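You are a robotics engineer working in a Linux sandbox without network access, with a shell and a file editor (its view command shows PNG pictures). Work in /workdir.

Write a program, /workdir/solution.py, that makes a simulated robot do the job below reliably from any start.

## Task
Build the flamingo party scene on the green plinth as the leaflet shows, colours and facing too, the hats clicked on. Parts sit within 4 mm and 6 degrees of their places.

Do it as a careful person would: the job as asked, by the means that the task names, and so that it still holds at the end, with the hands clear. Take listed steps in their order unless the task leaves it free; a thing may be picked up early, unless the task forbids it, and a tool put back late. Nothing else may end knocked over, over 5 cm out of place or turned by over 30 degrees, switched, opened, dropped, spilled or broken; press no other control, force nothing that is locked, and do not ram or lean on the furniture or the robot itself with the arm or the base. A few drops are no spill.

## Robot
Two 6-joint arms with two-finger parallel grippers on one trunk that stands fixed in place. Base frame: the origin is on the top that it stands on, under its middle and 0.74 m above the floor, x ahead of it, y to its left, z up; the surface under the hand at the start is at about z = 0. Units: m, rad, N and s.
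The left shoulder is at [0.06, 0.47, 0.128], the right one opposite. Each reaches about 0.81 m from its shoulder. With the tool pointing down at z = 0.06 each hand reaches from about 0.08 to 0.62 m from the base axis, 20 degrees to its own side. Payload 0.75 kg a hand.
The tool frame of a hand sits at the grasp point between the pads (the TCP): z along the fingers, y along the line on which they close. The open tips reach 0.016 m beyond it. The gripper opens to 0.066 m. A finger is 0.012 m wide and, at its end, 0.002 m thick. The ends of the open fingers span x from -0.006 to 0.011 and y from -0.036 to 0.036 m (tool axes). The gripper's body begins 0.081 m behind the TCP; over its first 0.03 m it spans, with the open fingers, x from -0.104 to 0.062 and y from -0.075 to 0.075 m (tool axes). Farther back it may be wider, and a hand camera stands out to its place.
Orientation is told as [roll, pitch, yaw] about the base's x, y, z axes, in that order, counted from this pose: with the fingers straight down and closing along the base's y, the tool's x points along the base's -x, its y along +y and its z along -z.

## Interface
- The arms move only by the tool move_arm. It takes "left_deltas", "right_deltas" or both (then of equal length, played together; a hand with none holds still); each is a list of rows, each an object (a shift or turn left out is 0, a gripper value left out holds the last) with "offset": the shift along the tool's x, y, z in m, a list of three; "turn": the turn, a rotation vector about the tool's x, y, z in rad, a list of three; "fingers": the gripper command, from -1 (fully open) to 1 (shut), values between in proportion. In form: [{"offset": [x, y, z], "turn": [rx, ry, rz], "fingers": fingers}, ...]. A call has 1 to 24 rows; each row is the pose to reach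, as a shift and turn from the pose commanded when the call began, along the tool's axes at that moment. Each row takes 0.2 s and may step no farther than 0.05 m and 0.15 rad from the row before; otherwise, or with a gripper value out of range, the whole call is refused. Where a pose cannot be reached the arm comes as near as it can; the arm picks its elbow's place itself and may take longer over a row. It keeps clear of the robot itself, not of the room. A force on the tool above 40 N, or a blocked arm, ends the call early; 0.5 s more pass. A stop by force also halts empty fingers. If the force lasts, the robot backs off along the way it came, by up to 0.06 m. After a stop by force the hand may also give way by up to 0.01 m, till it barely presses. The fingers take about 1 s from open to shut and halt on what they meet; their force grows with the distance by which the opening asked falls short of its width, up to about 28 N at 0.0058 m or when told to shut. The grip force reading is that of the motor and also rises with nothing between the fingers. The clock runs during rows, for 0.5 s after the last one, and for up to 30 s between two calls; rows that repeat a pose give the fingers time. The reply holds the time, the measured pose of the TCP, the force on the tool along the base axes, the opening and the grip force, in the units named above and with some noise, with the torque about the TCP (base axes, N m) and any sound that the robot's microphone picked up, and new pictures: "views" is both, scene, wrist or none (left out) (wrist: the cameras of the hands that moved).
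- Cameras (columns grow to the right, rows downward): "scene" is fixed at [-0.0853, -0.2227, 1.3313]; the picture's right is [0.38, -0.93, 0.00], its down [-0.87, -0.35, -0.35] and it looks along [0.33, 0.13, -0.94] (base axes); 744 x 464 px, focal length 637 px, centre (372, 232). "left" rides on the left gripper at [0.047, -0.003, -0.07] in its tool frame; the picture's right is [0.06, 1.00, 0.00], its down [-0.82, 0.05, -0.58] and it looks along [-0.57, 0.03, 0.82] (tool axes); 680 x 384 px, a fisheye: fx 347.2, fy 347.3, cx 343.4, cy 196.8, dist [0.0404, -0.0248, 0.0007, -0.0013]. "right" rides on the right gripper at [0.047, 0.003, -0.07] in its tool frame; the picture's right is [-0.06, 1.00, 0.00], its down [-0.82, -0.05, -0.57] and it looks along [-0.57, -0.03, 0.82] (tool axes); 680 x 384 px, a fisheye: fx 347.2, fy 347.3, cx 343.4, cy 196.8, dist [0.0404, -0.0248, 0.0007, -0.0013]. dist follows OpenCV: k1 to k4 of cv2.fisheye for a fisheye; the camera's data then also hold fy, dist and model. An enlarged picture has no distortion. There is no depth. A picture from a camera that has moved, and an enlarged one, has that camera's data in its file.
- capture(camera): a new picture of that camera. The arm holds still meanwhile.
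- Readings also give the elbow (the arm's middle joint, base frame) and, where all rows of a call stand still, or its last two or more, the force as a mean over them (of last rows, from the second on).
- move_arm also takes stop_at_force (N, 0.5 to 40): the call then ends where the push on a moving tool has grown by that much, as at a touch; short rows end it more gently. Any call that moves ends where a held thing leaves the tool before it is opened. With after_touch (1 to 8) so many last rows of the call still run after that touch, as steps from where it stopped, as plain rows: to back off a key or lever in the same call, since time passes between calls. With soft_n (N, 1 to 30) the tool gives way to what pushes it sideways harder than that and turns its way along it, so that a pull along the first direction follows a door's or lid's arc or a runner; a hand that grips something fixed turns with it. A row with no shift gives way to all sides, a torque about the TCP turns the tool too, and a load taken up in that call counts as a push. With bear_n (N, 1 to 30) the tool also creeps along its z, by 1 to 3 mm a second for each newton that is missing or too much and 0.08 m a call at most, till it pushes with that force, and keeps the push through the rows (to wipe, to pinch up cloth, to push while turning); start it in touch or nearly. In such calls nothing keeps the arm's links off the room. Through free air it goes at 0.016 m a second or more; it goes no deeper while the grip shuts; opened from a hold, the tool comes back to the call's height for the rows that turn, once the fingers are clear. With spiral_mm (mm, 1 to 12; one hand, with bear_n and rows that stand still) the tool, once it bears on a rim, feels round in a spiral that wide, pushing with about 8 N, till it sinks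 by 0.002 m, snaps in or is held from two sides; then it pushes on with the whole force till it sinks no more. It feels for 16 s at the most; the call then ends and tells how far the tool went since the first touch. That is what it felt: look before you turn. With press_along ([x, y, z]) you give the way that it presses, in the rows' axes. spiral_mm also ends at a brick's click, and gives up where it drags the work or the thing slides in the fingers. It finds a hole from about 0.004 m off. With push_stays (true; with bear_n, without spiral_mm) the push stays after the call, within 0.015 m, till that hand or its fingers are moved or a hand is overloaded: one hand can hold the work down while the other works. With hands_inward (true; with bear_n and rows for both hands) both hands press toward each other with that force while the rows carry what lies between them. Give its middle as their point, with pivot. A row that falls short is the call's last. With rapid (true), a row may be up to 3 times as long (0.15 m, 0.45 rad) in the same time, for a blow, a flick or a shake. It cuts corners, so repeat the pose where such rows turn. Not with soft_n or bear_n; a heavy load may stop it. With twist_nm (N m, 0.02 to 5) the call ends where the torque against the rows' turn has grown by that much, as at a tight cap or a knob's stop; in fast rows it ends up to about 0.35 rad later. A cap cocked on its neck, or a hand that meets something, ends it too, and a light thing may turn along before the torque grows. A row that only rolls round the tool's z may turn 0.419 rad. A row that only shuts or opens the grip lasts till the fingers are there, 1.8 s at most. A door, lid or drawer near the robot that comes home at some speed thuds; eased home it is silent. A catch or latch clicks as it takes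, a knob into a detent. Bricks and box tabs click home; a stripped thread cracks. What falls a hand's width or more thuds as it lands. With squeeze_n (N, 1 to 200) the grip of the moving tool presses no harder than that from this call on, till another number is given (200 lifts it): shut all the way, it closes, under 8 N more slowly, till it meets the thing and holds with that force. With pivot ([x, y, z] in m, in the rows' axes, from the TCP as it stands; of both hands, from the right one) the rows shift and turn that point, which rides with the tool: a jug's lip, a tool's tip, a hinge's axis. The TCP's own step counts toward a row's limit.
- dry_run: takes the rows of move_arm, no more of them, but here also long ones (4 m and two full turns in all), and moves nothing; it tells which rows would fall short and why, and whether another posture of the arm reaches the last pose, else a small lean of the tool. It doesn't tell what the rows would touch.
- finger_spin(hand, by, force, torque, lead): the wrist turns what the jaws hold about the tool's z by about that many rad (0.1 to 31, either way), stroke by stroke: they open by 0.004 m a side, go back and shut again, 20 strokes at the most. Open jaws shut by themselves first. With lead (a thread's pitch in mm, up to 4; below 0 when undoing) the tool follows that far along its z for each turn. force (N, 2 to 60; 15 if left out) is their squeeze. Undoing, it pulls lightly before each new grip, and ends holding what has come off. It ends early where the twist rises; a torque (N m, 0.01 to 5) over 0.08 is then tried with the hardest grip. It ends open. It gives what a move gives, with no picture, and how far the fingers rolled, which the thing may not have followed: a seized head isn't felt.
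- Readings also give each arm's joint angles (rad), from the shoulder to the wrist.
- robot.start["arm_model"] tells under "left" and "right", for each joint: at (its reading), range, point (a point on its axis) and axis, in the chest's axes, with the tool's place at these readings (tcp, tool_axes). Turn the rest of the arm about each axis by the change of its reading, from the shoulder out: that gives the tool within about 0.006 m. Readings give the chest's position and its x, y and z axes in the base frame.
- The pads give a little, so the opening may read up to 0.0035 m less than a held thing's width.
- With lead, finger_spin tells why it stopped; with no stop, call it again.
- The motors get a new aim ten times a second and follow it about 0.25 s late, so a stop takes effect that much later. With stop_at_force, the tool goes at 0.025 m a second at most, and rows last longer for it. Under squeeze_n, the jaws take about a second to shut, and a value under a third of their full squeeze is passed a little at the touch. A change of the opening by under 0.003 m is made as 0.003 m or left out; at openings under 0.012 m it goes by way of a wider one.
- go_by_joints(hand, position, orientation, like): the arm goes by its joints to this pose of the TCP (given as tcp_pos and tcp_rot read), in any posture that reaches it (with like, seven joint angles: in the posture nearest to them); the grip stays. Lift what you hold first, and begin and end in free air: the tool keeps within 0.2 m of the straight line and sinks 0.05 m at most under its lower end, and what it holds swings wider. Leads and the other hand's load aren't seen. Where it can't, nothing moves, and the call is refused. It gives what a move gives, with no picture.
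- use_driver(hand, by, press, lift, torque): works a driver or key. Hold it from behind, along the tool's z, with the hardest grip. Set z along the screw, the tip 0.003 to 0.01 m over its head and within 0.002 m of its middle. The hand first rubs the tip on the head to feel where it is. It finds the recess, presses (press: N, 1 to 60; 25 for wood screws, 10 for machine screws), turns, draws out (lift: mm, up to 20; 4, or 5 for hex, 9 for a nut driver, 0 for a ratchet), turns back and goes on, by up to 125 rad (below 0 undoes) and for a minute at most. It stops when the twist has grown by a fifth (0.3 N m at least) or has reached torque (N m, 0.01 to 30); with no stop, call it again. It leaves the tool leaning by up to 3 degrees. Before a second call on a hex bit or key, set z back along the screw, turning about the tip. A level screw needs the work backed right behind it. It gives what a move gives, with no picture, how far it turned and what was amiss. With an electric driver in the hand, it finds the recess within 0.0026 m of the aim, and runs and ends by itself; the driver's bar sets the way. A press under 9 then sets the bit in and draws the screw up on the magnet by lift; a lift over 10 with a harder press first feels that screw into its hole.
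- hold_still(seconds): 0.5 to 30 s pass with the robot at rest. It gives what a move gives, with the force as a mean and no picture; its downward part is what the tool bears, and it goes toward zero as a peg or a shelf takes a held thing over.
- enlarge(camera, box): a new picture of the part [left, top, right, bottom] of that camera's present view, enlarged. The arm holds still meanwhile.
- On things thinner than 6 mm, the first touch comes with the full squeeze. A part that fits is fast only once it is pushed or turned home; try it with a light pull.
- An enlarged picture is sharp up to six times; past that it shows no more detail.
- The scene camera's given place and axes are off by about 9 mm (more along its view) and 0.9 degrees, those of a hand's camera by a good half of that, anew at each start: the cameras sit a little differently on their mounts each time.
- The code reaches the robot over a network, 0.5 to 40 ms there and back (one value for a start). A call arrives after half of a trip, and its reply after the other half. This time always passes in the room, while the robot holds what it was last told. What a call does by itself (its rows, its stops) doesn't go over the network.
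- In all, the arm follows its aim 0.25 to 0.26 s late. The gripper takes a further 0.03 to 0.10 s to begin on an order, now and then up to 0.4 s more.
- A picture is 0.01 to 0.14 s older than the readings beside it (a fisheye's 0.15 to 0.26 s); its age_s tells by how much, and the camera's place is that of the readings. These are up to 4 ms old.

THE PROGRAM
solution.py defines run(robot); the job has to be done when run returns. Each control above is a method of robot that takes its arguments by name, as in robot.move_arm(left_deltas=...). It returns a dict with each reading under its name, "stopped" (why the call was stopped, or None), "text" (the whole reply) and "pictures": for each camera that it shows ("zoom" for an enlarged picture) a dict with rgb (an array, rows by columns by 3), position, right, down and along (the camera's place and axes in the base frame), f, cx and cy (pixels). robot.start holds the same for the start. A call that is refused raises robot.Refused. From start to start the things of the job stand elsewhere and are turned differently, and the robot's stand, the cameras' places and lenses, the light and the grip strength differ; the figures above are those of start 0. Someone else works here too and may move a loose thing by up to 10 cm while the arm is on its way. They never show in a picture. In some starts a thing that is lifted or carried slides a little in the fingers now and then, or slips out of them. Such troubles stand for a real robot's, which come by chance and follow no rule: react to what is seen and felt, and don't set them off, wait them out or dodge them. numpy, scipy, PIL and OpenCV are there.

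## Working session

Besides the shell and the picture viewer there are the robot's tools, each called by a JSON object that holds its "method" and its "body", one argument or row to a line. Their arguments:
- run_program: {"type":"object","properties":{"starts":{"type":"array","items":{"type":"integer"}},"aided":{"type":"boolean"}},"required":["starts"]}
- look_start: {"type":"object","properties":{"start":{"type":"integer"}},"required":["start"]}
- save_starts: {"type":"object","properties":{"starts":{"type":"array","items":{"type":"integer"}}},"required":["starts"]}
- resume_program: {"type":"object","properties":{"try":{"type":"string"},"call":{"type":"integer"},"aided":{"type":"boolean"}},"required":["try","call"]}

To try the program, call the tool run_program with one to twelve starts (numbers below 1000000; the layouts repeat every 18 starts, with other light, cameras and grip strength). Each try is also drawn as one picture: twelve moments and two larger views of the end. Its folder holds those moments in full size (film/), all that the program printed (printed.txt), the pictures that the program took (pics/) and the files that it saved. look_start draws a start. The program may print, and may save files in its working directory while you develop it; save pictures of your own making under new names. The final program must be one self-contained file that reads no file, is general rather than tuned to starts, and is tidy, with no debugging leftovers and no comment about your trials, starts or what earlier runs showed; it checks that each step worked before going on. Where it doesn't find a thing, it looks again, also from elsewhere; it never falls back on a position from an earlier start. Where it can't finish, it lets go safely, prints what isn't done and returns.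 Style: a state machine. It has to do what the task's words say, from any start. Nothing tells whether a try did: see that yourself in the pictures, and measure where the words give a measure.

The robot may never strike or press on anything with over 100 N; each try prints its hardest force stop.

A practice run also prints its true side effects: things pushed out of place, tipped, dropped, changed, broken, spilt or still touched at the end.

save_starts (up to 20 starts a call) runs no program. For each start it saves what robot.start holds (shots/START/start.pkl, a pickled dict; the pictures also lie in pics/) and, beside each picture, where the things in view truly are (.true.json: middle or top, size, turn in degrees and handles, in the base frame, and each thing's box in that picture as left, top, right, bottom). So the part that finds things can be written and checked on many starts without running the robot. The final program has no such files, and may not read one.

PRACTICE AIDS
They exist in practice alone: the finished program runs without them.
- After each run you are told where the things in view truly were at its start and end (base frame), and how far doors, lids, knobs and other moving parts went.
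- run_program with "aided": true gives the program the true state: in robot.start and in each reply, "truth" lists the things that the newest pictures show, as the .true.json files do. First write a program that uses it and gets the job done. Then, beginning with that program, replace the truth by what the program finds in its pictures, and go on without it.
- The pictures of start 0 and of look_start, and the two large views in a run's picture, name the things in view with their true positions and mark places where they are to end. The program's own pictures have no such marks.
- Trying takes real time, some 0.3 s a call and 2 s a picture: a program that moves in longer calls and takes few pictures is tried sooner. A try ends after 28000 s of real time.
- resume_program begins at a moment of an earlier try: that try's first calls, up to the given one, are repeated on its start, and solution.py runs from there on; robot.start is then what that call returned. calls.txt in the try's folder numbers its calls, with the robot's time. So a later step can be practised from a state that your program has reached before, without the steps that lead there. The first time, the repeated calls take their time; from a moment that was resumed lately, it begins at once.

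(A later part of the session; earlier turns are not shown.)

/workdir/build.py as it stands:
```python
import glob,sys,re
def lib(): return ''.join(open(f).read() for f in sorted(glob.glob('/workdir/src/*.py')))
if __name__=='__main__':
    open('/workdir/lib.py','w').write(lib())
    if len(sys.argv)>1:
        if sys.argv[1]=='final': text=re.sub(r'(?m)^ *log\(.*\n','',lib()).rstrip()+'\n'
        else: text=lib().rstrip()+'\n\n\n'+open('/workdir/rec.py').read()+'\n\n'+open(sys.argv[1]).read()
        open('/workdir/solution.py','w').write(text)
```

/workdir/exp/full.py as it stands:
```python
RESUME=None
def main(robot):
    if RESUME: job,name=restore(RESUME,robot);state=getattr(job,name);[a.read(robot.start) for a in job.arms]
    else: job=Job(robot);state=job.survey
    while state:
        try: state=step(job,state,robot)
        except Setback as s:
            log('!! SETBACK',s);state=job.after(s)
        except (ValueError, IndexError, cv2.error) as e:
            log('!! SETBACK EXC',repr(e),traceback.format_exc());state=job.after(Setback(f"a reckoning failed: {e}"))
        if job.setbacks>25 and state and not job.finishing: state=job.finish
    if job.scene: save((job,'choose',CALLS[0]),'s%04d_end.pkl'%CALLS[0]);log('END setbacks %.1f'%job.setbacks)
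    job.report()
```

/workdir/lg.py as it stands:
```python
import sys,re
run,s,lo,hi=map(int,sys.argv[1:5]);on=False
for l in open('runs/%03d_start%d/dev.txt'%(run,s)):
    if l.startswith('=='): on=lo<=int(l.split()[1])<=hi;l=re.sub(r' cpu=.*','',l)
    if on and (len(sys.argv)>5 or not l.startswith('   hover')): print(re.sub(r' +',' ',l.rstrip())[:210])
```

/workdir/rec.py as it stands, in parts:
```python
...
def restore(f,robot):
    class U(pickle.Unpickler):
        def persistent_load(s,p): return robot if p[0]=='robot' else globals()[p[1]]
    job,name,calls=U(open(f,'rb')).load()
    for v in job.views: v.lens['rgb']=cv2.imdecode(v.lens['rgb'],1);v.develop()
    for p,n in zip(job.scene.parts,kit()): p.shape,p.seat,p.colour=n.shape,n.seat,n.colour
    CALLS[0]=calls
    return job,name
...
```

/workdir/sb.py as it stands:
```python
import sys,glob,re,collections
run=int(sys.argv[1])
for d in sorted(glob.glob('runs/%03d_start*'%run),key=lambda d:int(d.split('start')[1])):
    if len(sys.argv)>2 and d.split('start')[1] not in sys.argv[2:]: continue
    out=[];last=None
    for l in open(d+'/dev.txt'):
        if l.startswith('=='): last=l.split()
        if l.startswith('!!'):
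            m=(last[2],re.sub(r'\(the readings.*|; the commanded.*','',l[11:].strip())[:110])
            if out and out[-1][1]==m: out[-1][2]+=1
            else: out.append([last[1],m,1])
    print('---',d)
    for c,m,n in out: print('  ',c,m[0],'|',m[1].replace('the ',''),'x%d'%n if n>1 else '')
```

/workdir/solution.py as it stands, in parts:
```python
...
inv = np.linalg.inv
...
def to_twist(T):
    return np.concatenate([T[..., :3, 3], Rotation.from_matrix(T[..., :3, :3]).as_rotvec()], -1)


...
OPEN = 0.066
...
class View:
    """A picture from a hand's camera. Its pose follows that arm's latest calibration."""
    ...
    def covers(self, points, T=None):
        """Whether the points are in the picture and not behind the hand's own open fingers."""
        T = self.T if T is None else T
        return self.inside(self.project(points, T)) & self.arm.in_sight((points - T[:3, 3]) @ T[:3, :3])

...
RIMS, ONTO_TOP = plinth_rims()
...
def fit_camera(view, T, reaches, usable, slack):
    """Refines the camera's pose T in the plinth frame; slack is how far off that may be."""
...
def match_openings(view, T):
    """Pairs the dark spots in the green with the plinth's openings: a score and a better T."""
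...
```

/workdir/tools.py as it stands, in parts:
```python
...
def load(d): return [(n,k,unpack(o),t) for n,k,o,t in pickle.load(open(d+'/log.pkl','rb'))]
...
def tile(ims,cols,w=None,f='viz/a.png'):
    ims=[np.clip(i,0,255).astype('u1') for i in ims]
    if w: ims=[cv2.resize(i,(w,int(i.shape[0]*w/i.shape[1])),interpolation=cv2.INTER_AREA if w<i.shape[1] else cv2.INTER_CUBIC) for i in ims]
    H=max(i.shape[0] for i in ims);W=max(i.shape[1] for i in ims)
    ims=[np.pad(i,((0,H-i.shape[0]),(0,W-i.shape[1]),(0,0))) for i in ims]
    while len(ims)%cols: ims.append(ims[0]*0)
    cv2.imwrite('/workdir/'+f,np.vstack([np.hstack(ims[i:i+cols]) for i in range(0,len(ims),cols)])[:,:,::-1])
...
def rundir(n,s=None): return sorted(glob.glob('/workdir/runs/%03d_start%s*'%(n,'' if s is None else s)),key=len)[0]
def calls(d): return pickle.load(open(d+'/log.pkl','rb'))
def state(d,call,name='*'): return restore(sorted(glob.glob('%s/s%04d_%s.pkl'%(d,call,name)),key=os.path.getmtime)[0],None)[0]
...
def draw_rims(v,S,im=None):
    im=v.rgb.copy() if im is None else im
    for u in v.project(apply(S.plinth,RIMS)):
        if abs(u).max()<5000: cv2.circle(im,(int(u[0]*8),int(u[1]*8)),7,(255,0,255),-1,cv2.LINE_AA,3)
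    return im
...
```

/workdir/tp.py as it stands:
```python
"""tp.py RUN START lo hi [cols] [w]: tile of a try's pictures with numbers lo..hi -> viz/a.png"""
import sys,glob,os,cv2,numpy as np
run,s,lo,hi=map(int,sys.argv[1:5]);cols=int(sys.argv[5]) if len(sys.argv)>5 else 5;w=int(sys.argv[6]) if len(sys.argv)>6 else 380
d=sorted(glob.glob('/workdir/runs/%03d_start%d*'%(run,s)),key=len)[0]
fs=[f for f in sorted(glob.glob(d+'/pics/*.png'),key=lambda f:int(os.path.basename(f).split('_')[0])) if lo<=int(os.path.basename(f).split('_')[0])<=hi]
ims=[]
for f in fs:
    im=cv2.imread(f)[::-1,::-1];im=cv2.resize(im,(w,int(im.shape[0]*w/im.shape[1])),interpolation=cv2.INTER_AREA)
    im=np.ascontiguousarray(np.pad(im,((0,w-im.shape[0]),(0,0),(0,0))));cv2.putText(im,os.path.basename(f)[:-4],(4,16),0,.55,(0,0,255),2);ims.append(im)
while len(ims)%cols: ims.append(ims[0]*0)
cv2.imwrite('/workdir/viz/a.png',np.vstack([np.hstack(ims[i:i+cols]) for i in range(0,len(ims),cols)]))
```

```bash
cd /workdir && sed 's/^        if job.setbacks>25 and state and not job.finishing: state=job.finish/        if CALLS[0]>STOP: break/; s/^RESUME=None/RESUME=None;STOP=476/' exp/full.py > exp/short.py && cat exp/short.py && python3 build.py exp/short.py
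```

```text
RESUME=None;STOP=476
def main(robot):
    if RESUME: job,name=restore(RESUME,robot);state=getattr(job,name);[a.read(robot.start) for a in job.arms]
    else: job=Job(robot);state=job.survey
    while state:
        try: state=step(job,state,robot)
        except Setback as s:
            log('!! SETBACK',s);state=job.after(s)
        except (ValueError, IndexError, cv2.error) as e:
            log('!! SETBACK EXC',repr(e),traceback.format_exc());state=job.after(Setback(f"a reckoning failed: {e}"))
        if CALLS[0]>STOP: break
    if job.scene: save((job,'choose',CALLS[0]),'s%04d_end.pkl'%CALLS[0]);log('END setbacks %.1f'%job.setbacks)
    job.report()
```

{"method": "run_program", "body": {
  "starts": [82],
  "aided": true
}}

```text
start 82: the program ran to its end; ended at 896 s after 480 calls; force stops 0; side effects: none; picture: runs/031_start82/film.png
truly, at the start (base frame, m): flamingo figure middle [0.427, 0.23, 0.067], turned -90.0 degrees; flamingo figure middle [0.427, 0.15, 0.061], turned -90.0 degrees; balloon bunch middle [0.377, 0.23, 0.03], turned -90.0 degrees; balloon bunch middle [0.377, 0.15, 0.03], turned -90.0 degrees; balloon bunch middle [0.327, 0.19, 0.03], turned -90.0 degrees; backdrop middle [0.477, 0.19, 0.091], turned -90.0 degrees; tall balloon middle [0.426, -0.346, 0.065], turned -90.0 degrees; tall balloon middle [0.468, -0.224, 0.065], turned -90.0 degrees; short balloon middle [0.507, -0.32, 0.012], turned -159.0 degrees; short balloon middle [0.308, -0.369, 0.009], turned 25.0 degrees; tall balloon middle [0.466, -0.304, 0.065], turned -90.0 degrees; tall balloon middle [0.427, -0.264, 0.065], turned -90.0 degrees; short balloon middle [0.461, -0.157, 0.013], turned 80.0 degrees; short balloon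 middle [0.477, 0.069, 0.013], turned -137.0 degrees; toy present middle [0.253, -0.363, 0.02], turned 104.0 degrees; toy present middle [0.24, -0.27, 0.02], turned -49.0 degrees
truly, at the end (base frame, m): flamingo figure middle [0.323, -0.009, 0.071], turned -90.0 degrees; flamingo figure middle [0.324, -0.078, 0.065], turned 90.0 degrees; balloon bunch middle [0.265, 0.018, 0.034], turned -90.0 degrees; balloon bunch middle [0.293, -0.044, 0.034], turned -90.0 degrees; balloon bunch middle [0.265, -0.106, 0.034], turned -90.0 degrees; backdrop middle [0.476, 0.19, 0.091], turned -90.0 degrees; tall balloon middle [0.469, -0.222, 0.064], turned -90.0 degrees; short balloon middle [0.309, 0.037, 0.049], turned -22.0 degrees; short balloon middle [0.285, 0.065, 0.049], turned 158.0 degrees; tall balloon middle [0.465, -0.303, 0.065], turned -90.0 degrees; tall balloon middle [0.429, -0.263, 0.065], turned -89.0 degrees; short balloon middle [0.308, -0.126, 0.049], turned 60.0 degrees; short balloon middle [0.285, -0.154, 0.049], turned 133.0 degrees; toy present middle [0.265, -0.028, 0.026], turned 180.0 degrees; toy present middle [0.265, -0.062, 0.026], turned -1.0 degrees; party hat middle [0.133, 0.074, 0.006], turned 137.0 degrees
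Not done: the yellow hat is not in its place (its turn did not come).
Not done: the teal hat is not in its place (its turn did not come).
Not done: the purple tall balloon is not in its place (its turn did not come).
Not done: the yellow tall balloon is not in its place (its turn did not come).
Not done: the orange tall balloon is not in its place (its turn did not come).
Not done: the pink tall balloon is not in its place (its turn did not come).
Not done: the pale backdrop is not in its place (its turn did not come).
```

```bash
cd /workdir && python3 build.py final && cmp solution.py bak/solution_029_final.py && python3 sb.py 31; grep -E "in hand" runs/031_start82/dev.txt | sed 's/.*plinth//' | tr '\n' ';'; cat > t.py <<'EOF'
from tools import *
d31=rundir(31,82);d=rundir(30,82)
job=state(d31,480,'end') if glob.glob(d31+'/s0480_end.pkl') else restore(sorted(glob.glob(d31+'/s*_end.pkl'))[-1],None)[0]
A={a.side:a for a in job.arms};S=job.scene
print('plinth',1000*S.plinth[:3,3],1000*S.plinth[1,0])
for a in job.arms: print(a.side,1000*a.offsets,a.gains)
def view(n,side):
    f=glob.glob(d+'/pics/%03d_*.png'%n)[0];p=json.load(open(f[:-3]+'json'));p['rgb']=cv2.imread(f)[:,:,::-1]
    A[side].opening=OPEN
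    v=View(A[side],p);v.robot_boxes=np.zeros((0,16));return v
for n,side in [(455,'left'),(457,'left'),(509,'right'),(511,'right'),(523,'right'),(525,'right'),(581,'right'),(583,'right')]:
    v=view(n,side);T=inv(S.plinth)@v.T
    sc,T=match_openings(v,T)
    T,_,c=fit_camera(v,T,(4,3,2),v.covers(RIMS,T),0.02)
    P=v.T@inv(T);print(n,'score %.1f'%sc,c,v.covers(RIMS,T).sum(),1000*to_twist(inv(S.plinth)@P))
EOF
export OMP_NUM_THREADS=1 OPENBLAS_NUM_THREADS=1; python3 t.py
```

```text
--- runs/031_start82
   188 measure | yellow bunch has moved in fingers 
 [304.69 -42.22] 7.292; [305.01 -42.03] 8.654; [304.19 -43.14] 10.818; [303.3  -42.76] 3.481; [302.63 -41.96] 9.645; [302.66 -42.19] 9.062; [303.48 -41.8 ] 10.364; [303.01 -41.61] 10.032; [304.09 -41.38] 11.502; [303.15 -41.59] 9.856; [302.79 -42.12] 9.833; [302.75 -42.5 ] 8.662;plinth [301.45 -42.2   26.07] 8.539470359640376
left [-12.38  -2.14  11.84  61.54  45.92 -13.69] [1.04 1.03 1.03]
right [ 15.86  -5.3    0.72 -25.32  19.28  14.43] [0.99 0.97 0.96]
455 score 2.5 29 712 [  3.44 -23.81  -7.72   1.74  29.61  53.38]
457 score 2.1 58 666 [-25.95   3.85  -2.77 -27.71  48.24 117.6 ]
509 score 2.2 32 792 [  7.87  84.74  14.7  -62.03 -31.78  30.95]
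511 score 2.5 61 748 [ 10.94 -30.06 -11.21  38.76 -23.91 144.19]
523 score 2.2 27 792 [  6.78  84.25  24.2   12.97 -19.41  36.52]
525 score 2.5 53 749 [ 11.09 -30.01 -11.54  30.05  -9.54 140.22]
581 score 2.2 30 792 [ 8.63 88.76  7.54 -9.23 -4.17 28.61]
583 score 2.5 63 746 [  9.45 -28.04  -8.43  32.83  -7.08 140.7 ]
```

```bash
cd /workdir && cat > t.py <<'EOF'
from tools import *
d31=rundir(31,82);d=rundir(30,82)
job=restore(sorted(glob.glob(d31+'/s*_end.pkl'))[-1],None)[0]
A={a.side:a for a in job.arms};S=job.scene
def view(n,side):
    f=glob.glob(d+'/pics/%03d_*.png'%n)[0];p=json.load(open(f[:-3]+'json'));p['rgb']=cv2.imread(f)[:,:,::-1]
    A[side].opening=OPEN
    v=View(A[side],p);v.robot_boxes=np.zeros((0,16));return v
if __name__=='__main__':
    ims=[]
    for n,side in [(455,'left'),(457,'left'),(509,'right'),(511,'right'),(390,'right'),(441,'left'),(462,'left'),(477,'left'),(497,'right')]:
        v=view(n,side);ims.append(draw_rims(v,S)[::-1,::-1])
    tile([ims[0],ims[1],ims[4],ims[2],ims[3],ims[5],ims[6],ims[7],ims[8]],3,640)
EOF
export OMP_NUM_THREADS=1 OPENBLAS_NUM_THREADS=1; python3 t.py
```

```text
(no output)
```

View /workdir/viz/a.png

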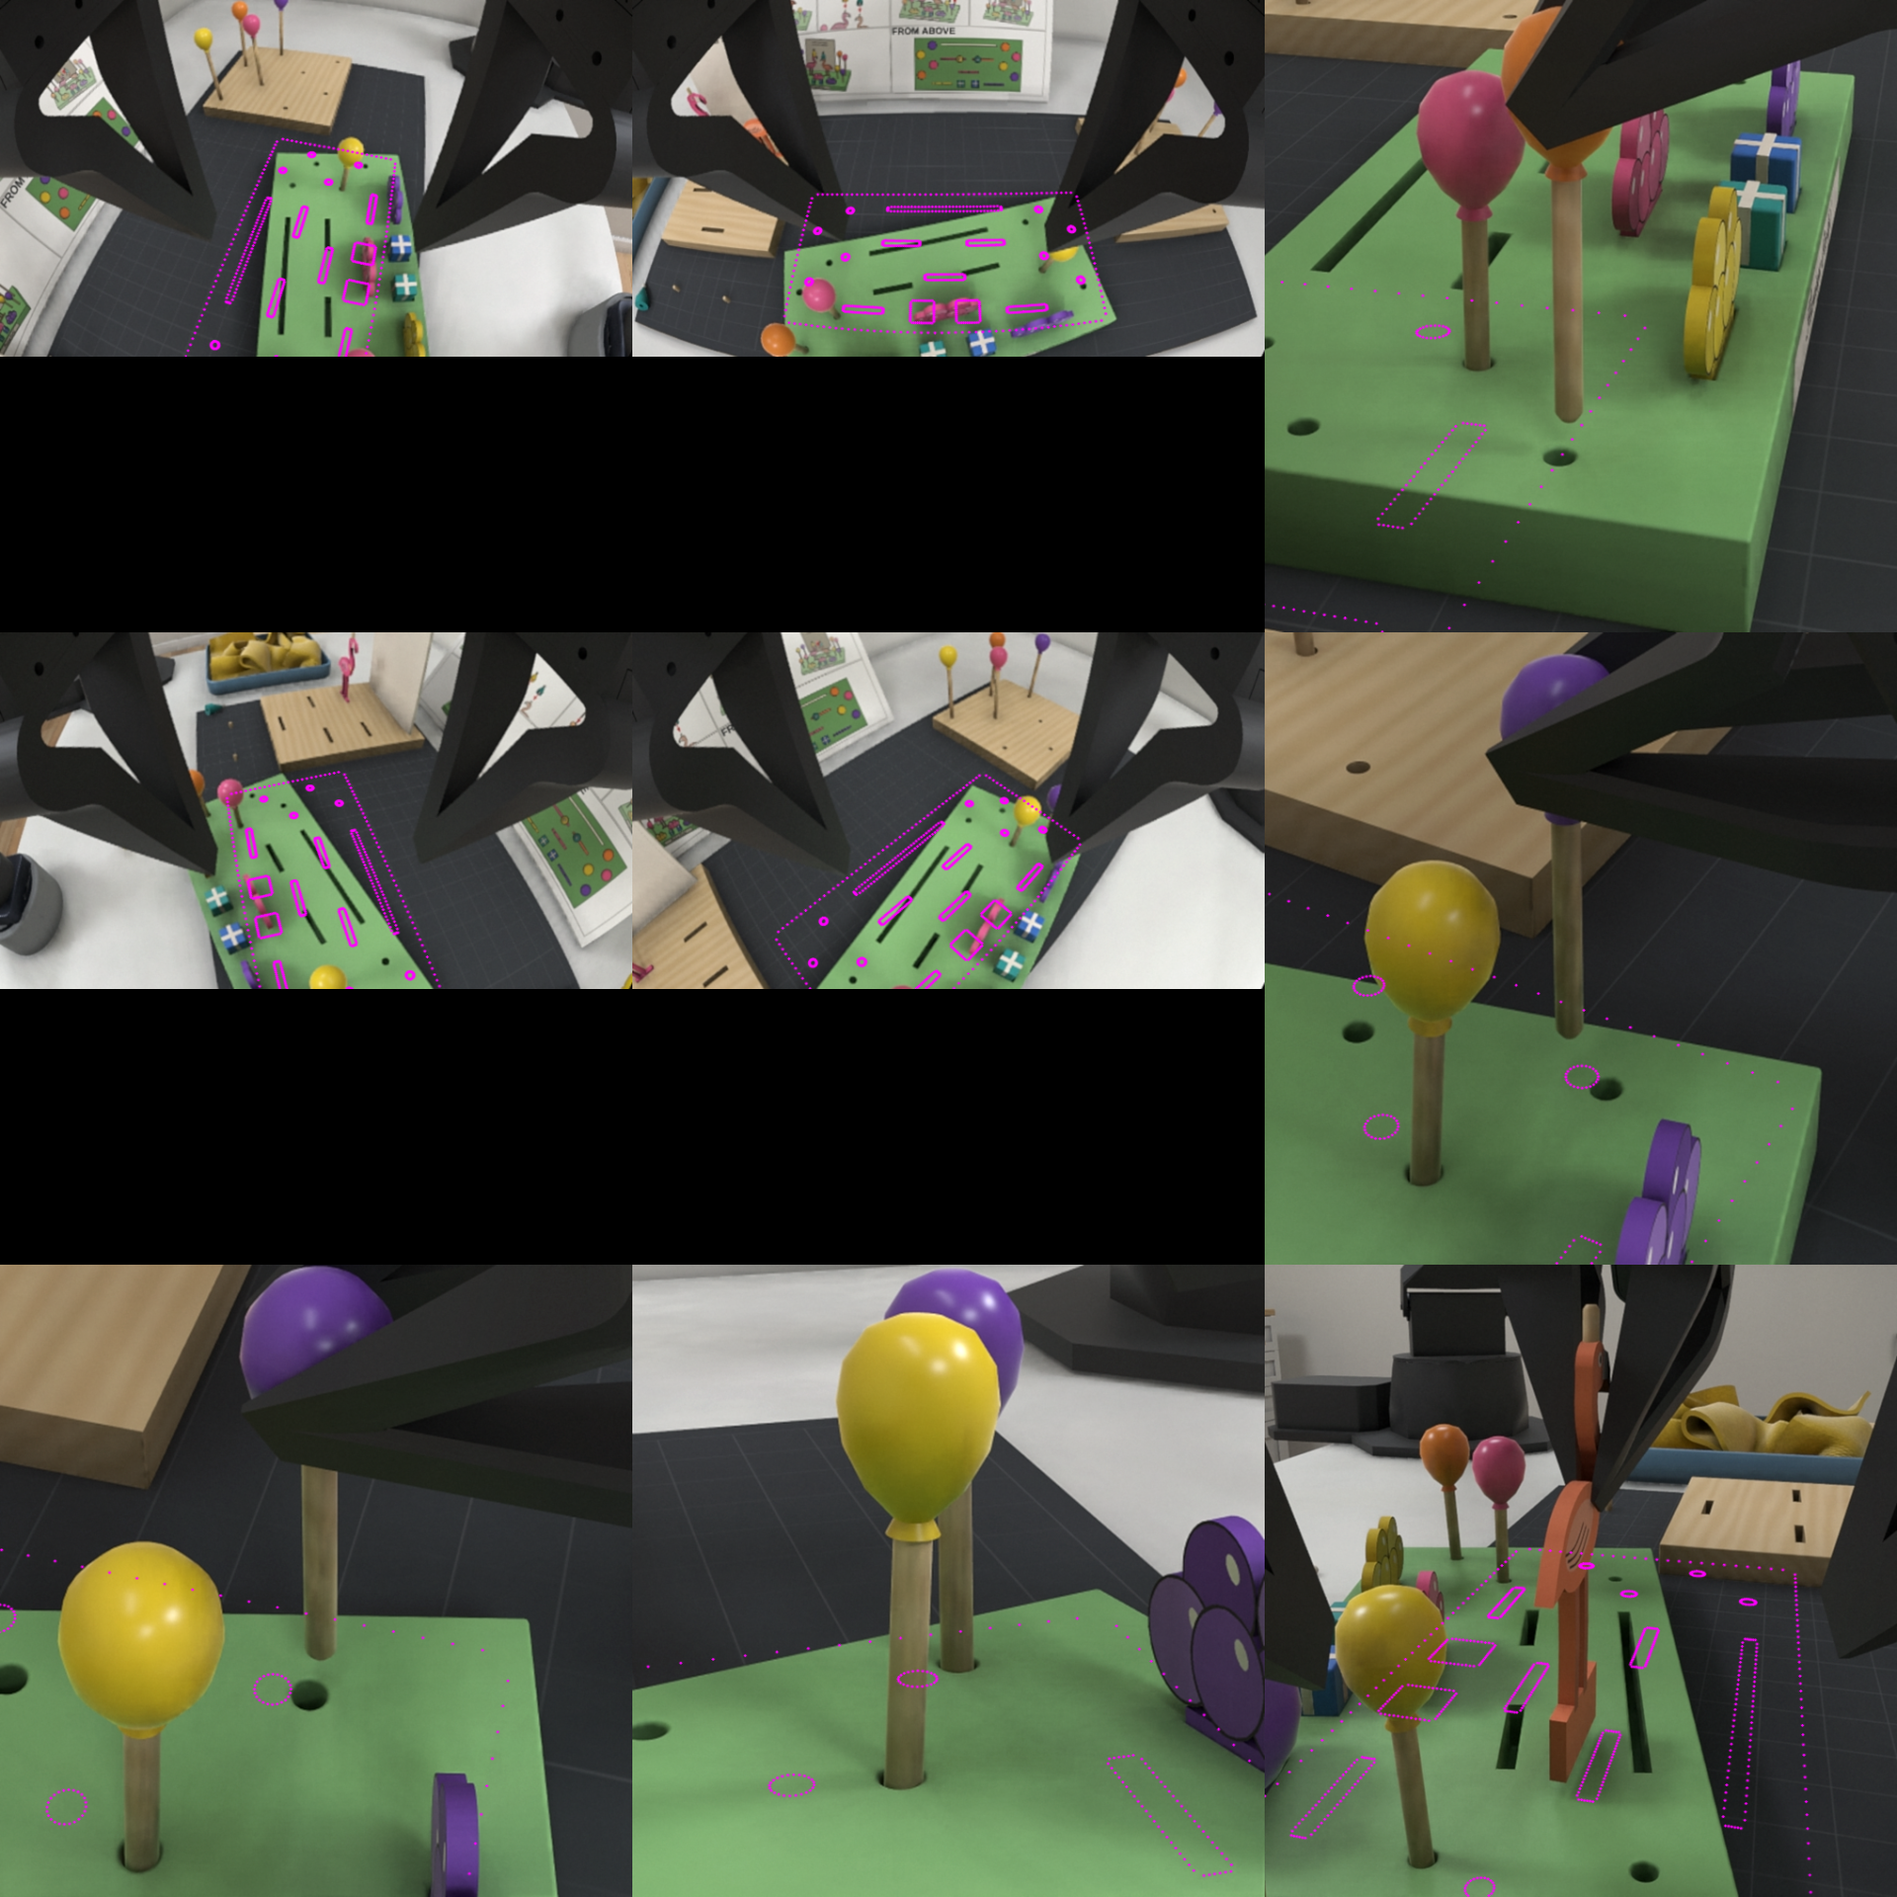

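```bash
cd /workdir && ls runs/030_start82/pics | grep png | awk -F_ '$1>=80 && $1<=392' | tr '\n' ' '; python3 tp.py 30 82 150 385 9 215
```

```text
080_left.png 082_left.png 087_zoom.png 089_zoom.png 094_zoom.png 101_zoom.png 105_zoom.png 117_zoom.png 124_zoom.png 127_zoom.png 131_zoom.png 138_zoom.png 142_zoom.png 153_zoom.png 160_zoom.png 162_zoom.png 167_zoom.png 174_zoom.png 177_zoom.png 195_zoom.png 202_zoom.png 204_zoom.png 208_zoom.png 215_zoom.png 217_zoom.png 230_zoom.png 237_zoom.png 239_zoom.png 243_zoom.png 250_zoom.png 252_zoom.png 269_zoom.png 276_zoom.png 278_zoom.png 283_zoom.png 296_zoom.png 298_zoom.png 302_zoom.png 309_zoom.png 311_zoom.png 319_zoom.png 326_zoom.png 328_zoom.png 332_zoom.png 345_zoom.png 347_zoom.png 351_zoom.png 359_zoom.png 361_zoom.png 371_zoom.png 377_zoom.png 379_zoom.png 382_zoom.png 390_zoom.png 392_zoom.png 
```

View /workdir/viz/a.png

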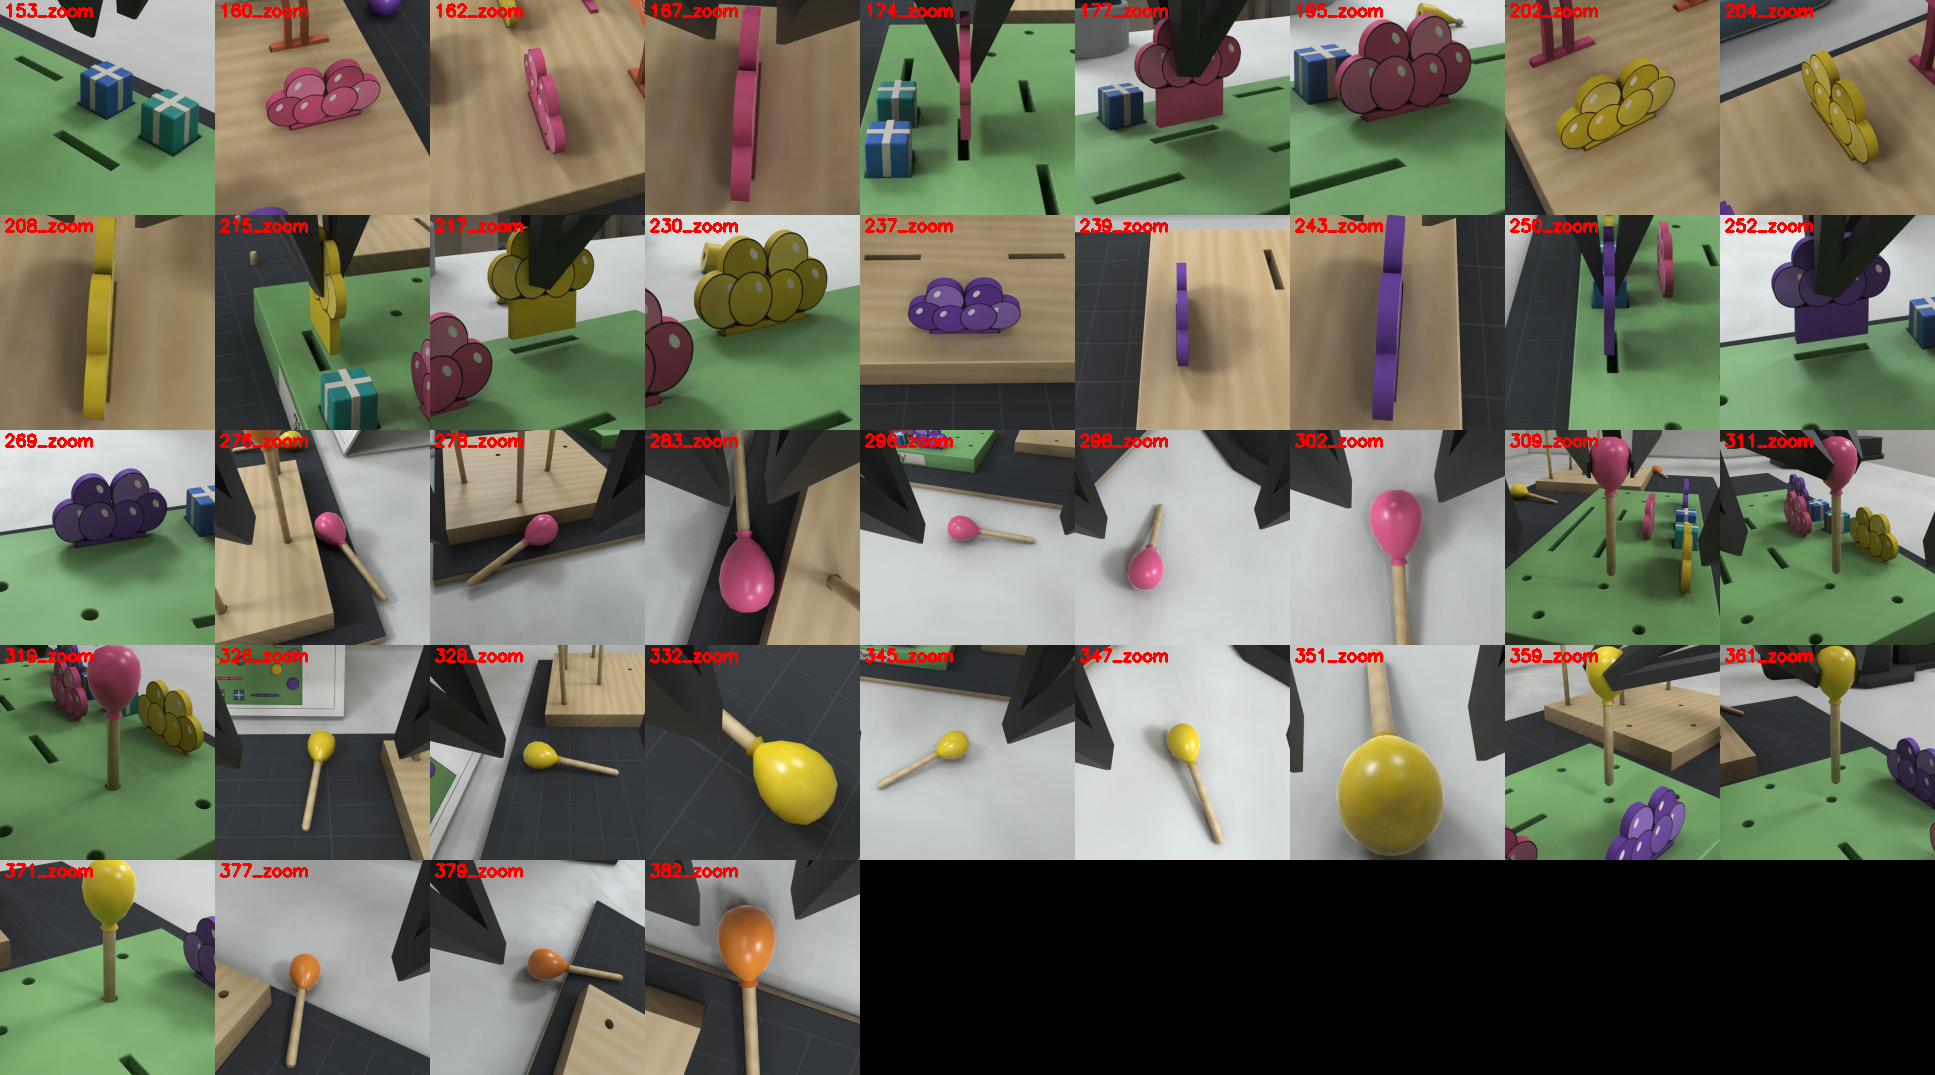

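```bash
cd /workdir && cat > t1.py <<'EOF'
from t import *
ims=[]
for n,side in [(309,'left'),(319,'left'),(359,'left'),(371,'left'),(390,'left'),(392,'left'),(403,'left'),(429,'left'),(441,'left')]:
    v=view(n,side);print(n,side,v.eye,v.T[:3,2]);ims.append(draw_rims(v,S)[::-1,::-1])
tile(ims,3,500)
EOF
export OMP_NUM_THREADS=1 OPENBLAS_NUM_THREADS=1; python3 t1.py;  awk '$1>=335 && $1<=375' runs/030_start82/calls.txt | awk '{printf "%s:%s:%s ", $1,$2,substr($4,1,4)}'
```

```text
309 left [0.26 0.17 0.12] [ 0.25 -0.93 -0.27]
319 left [0.37 0.16 0.12] [-0.48 -0.83 -0.28]
359 left [ 0.18 -0.    0.14] [ 0.68 -0.68 -0.27]
371 left [0.39 0.02 0.14] [-0.48 -0.83 -0.27]
390 left [0.22 0.28 0.17] [ 0.25 -0.93 -0.27]
392 left [0.36 0.22 0.14] [-0.48 -0.83 -0.27]
403 left [0.36 0.22 0.14] [-0.48 -0.83 -0.27]
429 left [0.14 0.05 0.14] [ 0.24  0.83 -0.51]
441 left [0.15 0.07 0.25] [ 0.45 -0.78 -0.43]
335:624.3:move 336:624.4:enla 337:626.2:move 338:629.8:move 339:629.8:enla 340:631.8:move 341:632.9:move 342:634.6:move 343:640.1:move 344:642.0:move 345:646.2:move 346:646.3:enla 347:648.6:move 348:648.6:enla 349:650.5:move 350:652.2:move 351:653.9:move 352:655.6:move 353:656.6:move 354:657.7:move 355:658.8:move 356:659.7:move 357:661.3:move 358:663.2:move 359:663.2:enla 360:667.6:move 361:672.4:move 362:673.9:move 363:676.8:move 364:676.8:enla 365:681.0:move 366:681.0:enla 367:684.6:move 368:688.5:move 369:688.5:enla 370:691.1:move 371:692.2:move 372:695.0:move 373:695.9:move 374:700.1:move 375:702.4:move 
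```

View /workdir/viz/a.png

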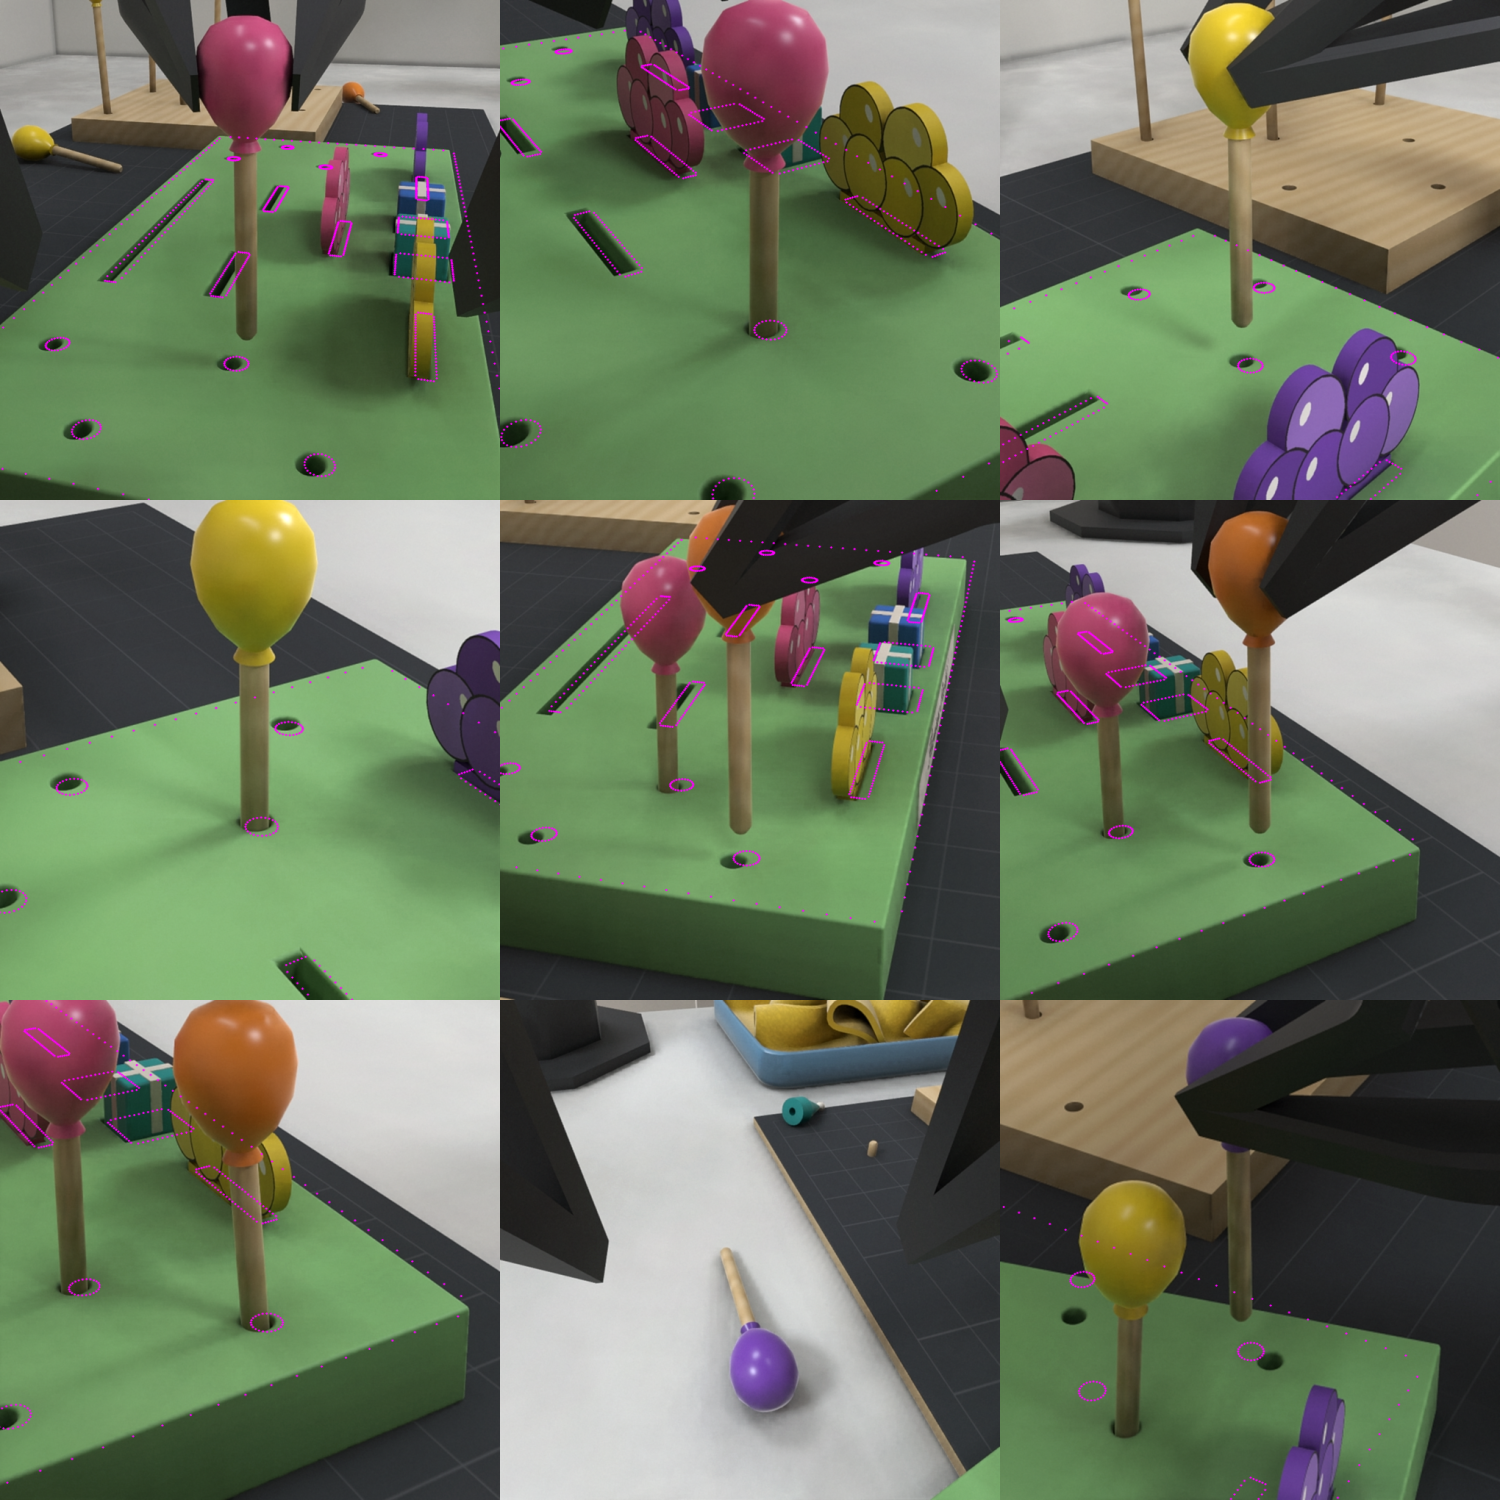

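```bash
cd /workdir && cat > t1.py <<'EOF'
from t import *
C=[l.split() for l in open(d+'/calls.txt')]
pc=[(int(c[0]),float(c[1])) for c in C if c[3] in('enlarge','capture')]
fs=[f for f in sorted(glob.glob(d+'/pics/*.png'),key=lambda f:int(os.path.basename(f).split('_')[0])) if int(os.path.basename(f).split('_')[0])>0]
print(len(pc),len(fs))
for (c,t),f in zip(pc,fs):
    n=int(os.path.basename(f).split('_')[0])
    if 388<=n<=460:
        p=json.load(open(f[:-3]+'json'));print(n,'call',c,t,p['position'],p['along'],p['right'])
print([(int(c[0]),c[1],c[3][:4]) for c in C[355:395]])
EOF
python3 t1.py; python3 lg.py 31 82 375 430
```

```text
299 299
390 call 346 646.3 [0.2261, 0.2766, 0.1636] [0.2975, -0.9316, -0.2091] [0.952, 0.306, -0.009]
392 call 348 648.6 [0.3683, 0.2104, 0.1315] [-0.4301, -0.8744, -0.2244] [0.8919, -0.4501, 0.0441]
403 call 359 663.2 [0.3701, 0.2097, 0.132] [-0.4292, -0.8752, -0.2228] [0.8922, -0.4493, 0.0461]
408 call 364 676.8 [0.3428, 0.1948, 0.2222] [0.5764, -0.6194, -0.5329] [0.7023, 0.7089, -0.0645]
411 call 366 681.0 [0.3902, -0.0067, 0.1375] [0.58, 0.5086, -0.6363] [-0.6884, 0.7237, -0.0489]
414 call 369 688.5 [0.408, 0.0826, 0.1543] [0.4808, -0.2502, -0.8403] [0.6937, 0.6947, 0.1902]
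429 call 383 717.4 [0.1405, 0.0422, 0.1361] [0.2064, 0.7943, -0.5714] [-0.9653, 0.2609, 0.014]
431 call 385 720.1 [0.2423, 0.068, 0.134] [-0.5718, 0.5984, -0.5612] [-0.713, -0.7008, -0.0207]
434 call 388 724.3 [0.1581, 0.0332, 0.0965] [0.0505, 0.8489, -0.5262] [-0.9957, 0.0839, 0.0397]
441 call 395 739.7 [0.1505, 0.0597, 0.2441] [0.4325, -0.8095, -0.3973] [0.8644, 0.4976, -0.0729]
443 call 397 742.1 [0.3295, 0.007, 0.1335] [-0.2154, -0.9557, -0.2008] [0.9752, -0.2212, 0.0065]
446 call 400 745.5 [0.3519, 0.1142, 0.1971] [-0.2161, -0.9554, -0.2016] [0.9745, -0.2239, 0.0163]
448 call 402 747.7 [0.2175, 0.0553, 0.1635] [0.2701, -0.9397, -0.2099] [0.9578, 0.2846, -0.0416]
455 call 408 763.3 [0.2704, 0.0568, 0.2549] [0.1273, -0.6798, -0.7223] [0.9679, 0.2441, -0.0592]
457 call 410 766.4 [0.1899, -0.0461, 0.2599] [0.6063, -0.0734, -0.7918] [0.0199, 0.9968, -0.0772]
[(356, '659.7', 'move'), (357, '661.3', 'move'), (358, '663.2', 'move'), (359, '663.2', 'enla'), (360, '667.6', 'move'), (361, '672.4', 'move'), (362, '673.9', 'move'), (363, '676.8', 'move'), (364, '676.8', 'enla'), (365, '681.0', 'move'), (366, '681.0', 'enla'), (367, '684.6', 'move'), (368, '688.5', 'move'), (369, '688.5', 'enla'), (370, '691.1', 'move'), (371, '692.2', 'move'), (372, '695.0', 'move'), (373, '695.9', 'move'), (374, '700.1', 'move'), (375, '702.4', 'move'), (376, '703.9', 'move'), (377, '704.9', 'move'), (378, '706.0', 'move'), (379, '707.7', 'move'), (380, '710.9', 'move'), (381, '712.2', 'move'), (382, '717.3', 'move'), (383, '717.4', 'enla'), (384, '720.1', 'move'), (385, '720.1', 'enla'), (386, '721.8', 'move'), (387, '724.3', 'move'), (388, '724.3', 'enla'), (389, '726.5', 'move'), (390, '727.6', 'move'), (391, '729.4', 'move'), (392, '734.8', 'move'), (393, '735.9', 'move'), (394, '739.7', 'move'),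 (395, '739.7', 'enla')]
== 375 plan purple short balloon t=693
grip left [ 5.8 -1.55 62.5 ] [ 0.97 -0.26 -0. ] 27.5 4.13 True
== 375 approach purple short balloon t=693
approach 0.891 0.822 [ 3.22 -3.97 0.23]
== 378 grasp purple short balloon t=700
grasp error [ 0.03 0.03 1.32 -0.75 1.55 1.54]
width 0.019 33.4
== 381 put_down purple short balloon t=707
== 387 choose purple short balloon t=719
== 387 locate purple short balloon t=719
found purple short balloon 0.841 [157.08 116.36 10.77] [-0.03 -0.99 0.14]
== 393 plan purple short balloon t=732
grip right [ 6.93 -0. 58.5 ] [ 0.87 -0. -0.5 ] 27.5 3.45 False
== 393 approach purple short balloon t=732
approach 0.567 0.795 [ 0.33 -0.06 0.13]
== 396 grasp purple short balloon t=736
grasp error [-0.17 -0.48 0.77 2.94 0.38 1.79]
width 0.019 33.0
== 399 carry purple short balloon t=741
== 401 measure purple short balloon t=748
in hand [-0.22 2.02 0.1 14.66 8.52 0.01] 0.858 0 plinth [303.15 -41.59] 9.856
== 405 insert purple short balloon t=755
 touch [-0.15 -0.16 -2.55] [-0.37 -0.16 -2.66] [-0.8, -2.9, 3.9]
 push 9.1 0.0 [-0.41 -0.35 -8.71 -1.85 2.06 0.63] [-0.4, 1.3, 4.0] []
 push 14.0 1 [ -0.18 0.23 -13.59 -2.15 -0.48 5.28] [-0.2, -0.1, 7.0] []
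== 410 release purple short balloon t=761
sits purple short balloon 0.762 [-0.13 0.78 1.64 4.3 -1.58 0. ]
== 414 choose purple short balloon t=765
== 414 locate orange flamingo t=765
found orange flamingo 0.861 [416.48 155.27 65.21] [ 0. -0. 1.]
== 422 plan orange flamingo t=785
grip left [-0. 9.34 57.3 ] [-0. -0.5 -0.87] 11.0 3.908 False
== 422 approach orange flamingo t=785
approach 0.455 0.848 [ 2.98 -0.14 -0.52]
== 426 grasp orange flamingo t=792
grasp error [ 0.02 -0.66 -1.91 2.81 -4.1 -2.41]
width 0.003 33.2
== 429 carry orange flamingo t=798
```

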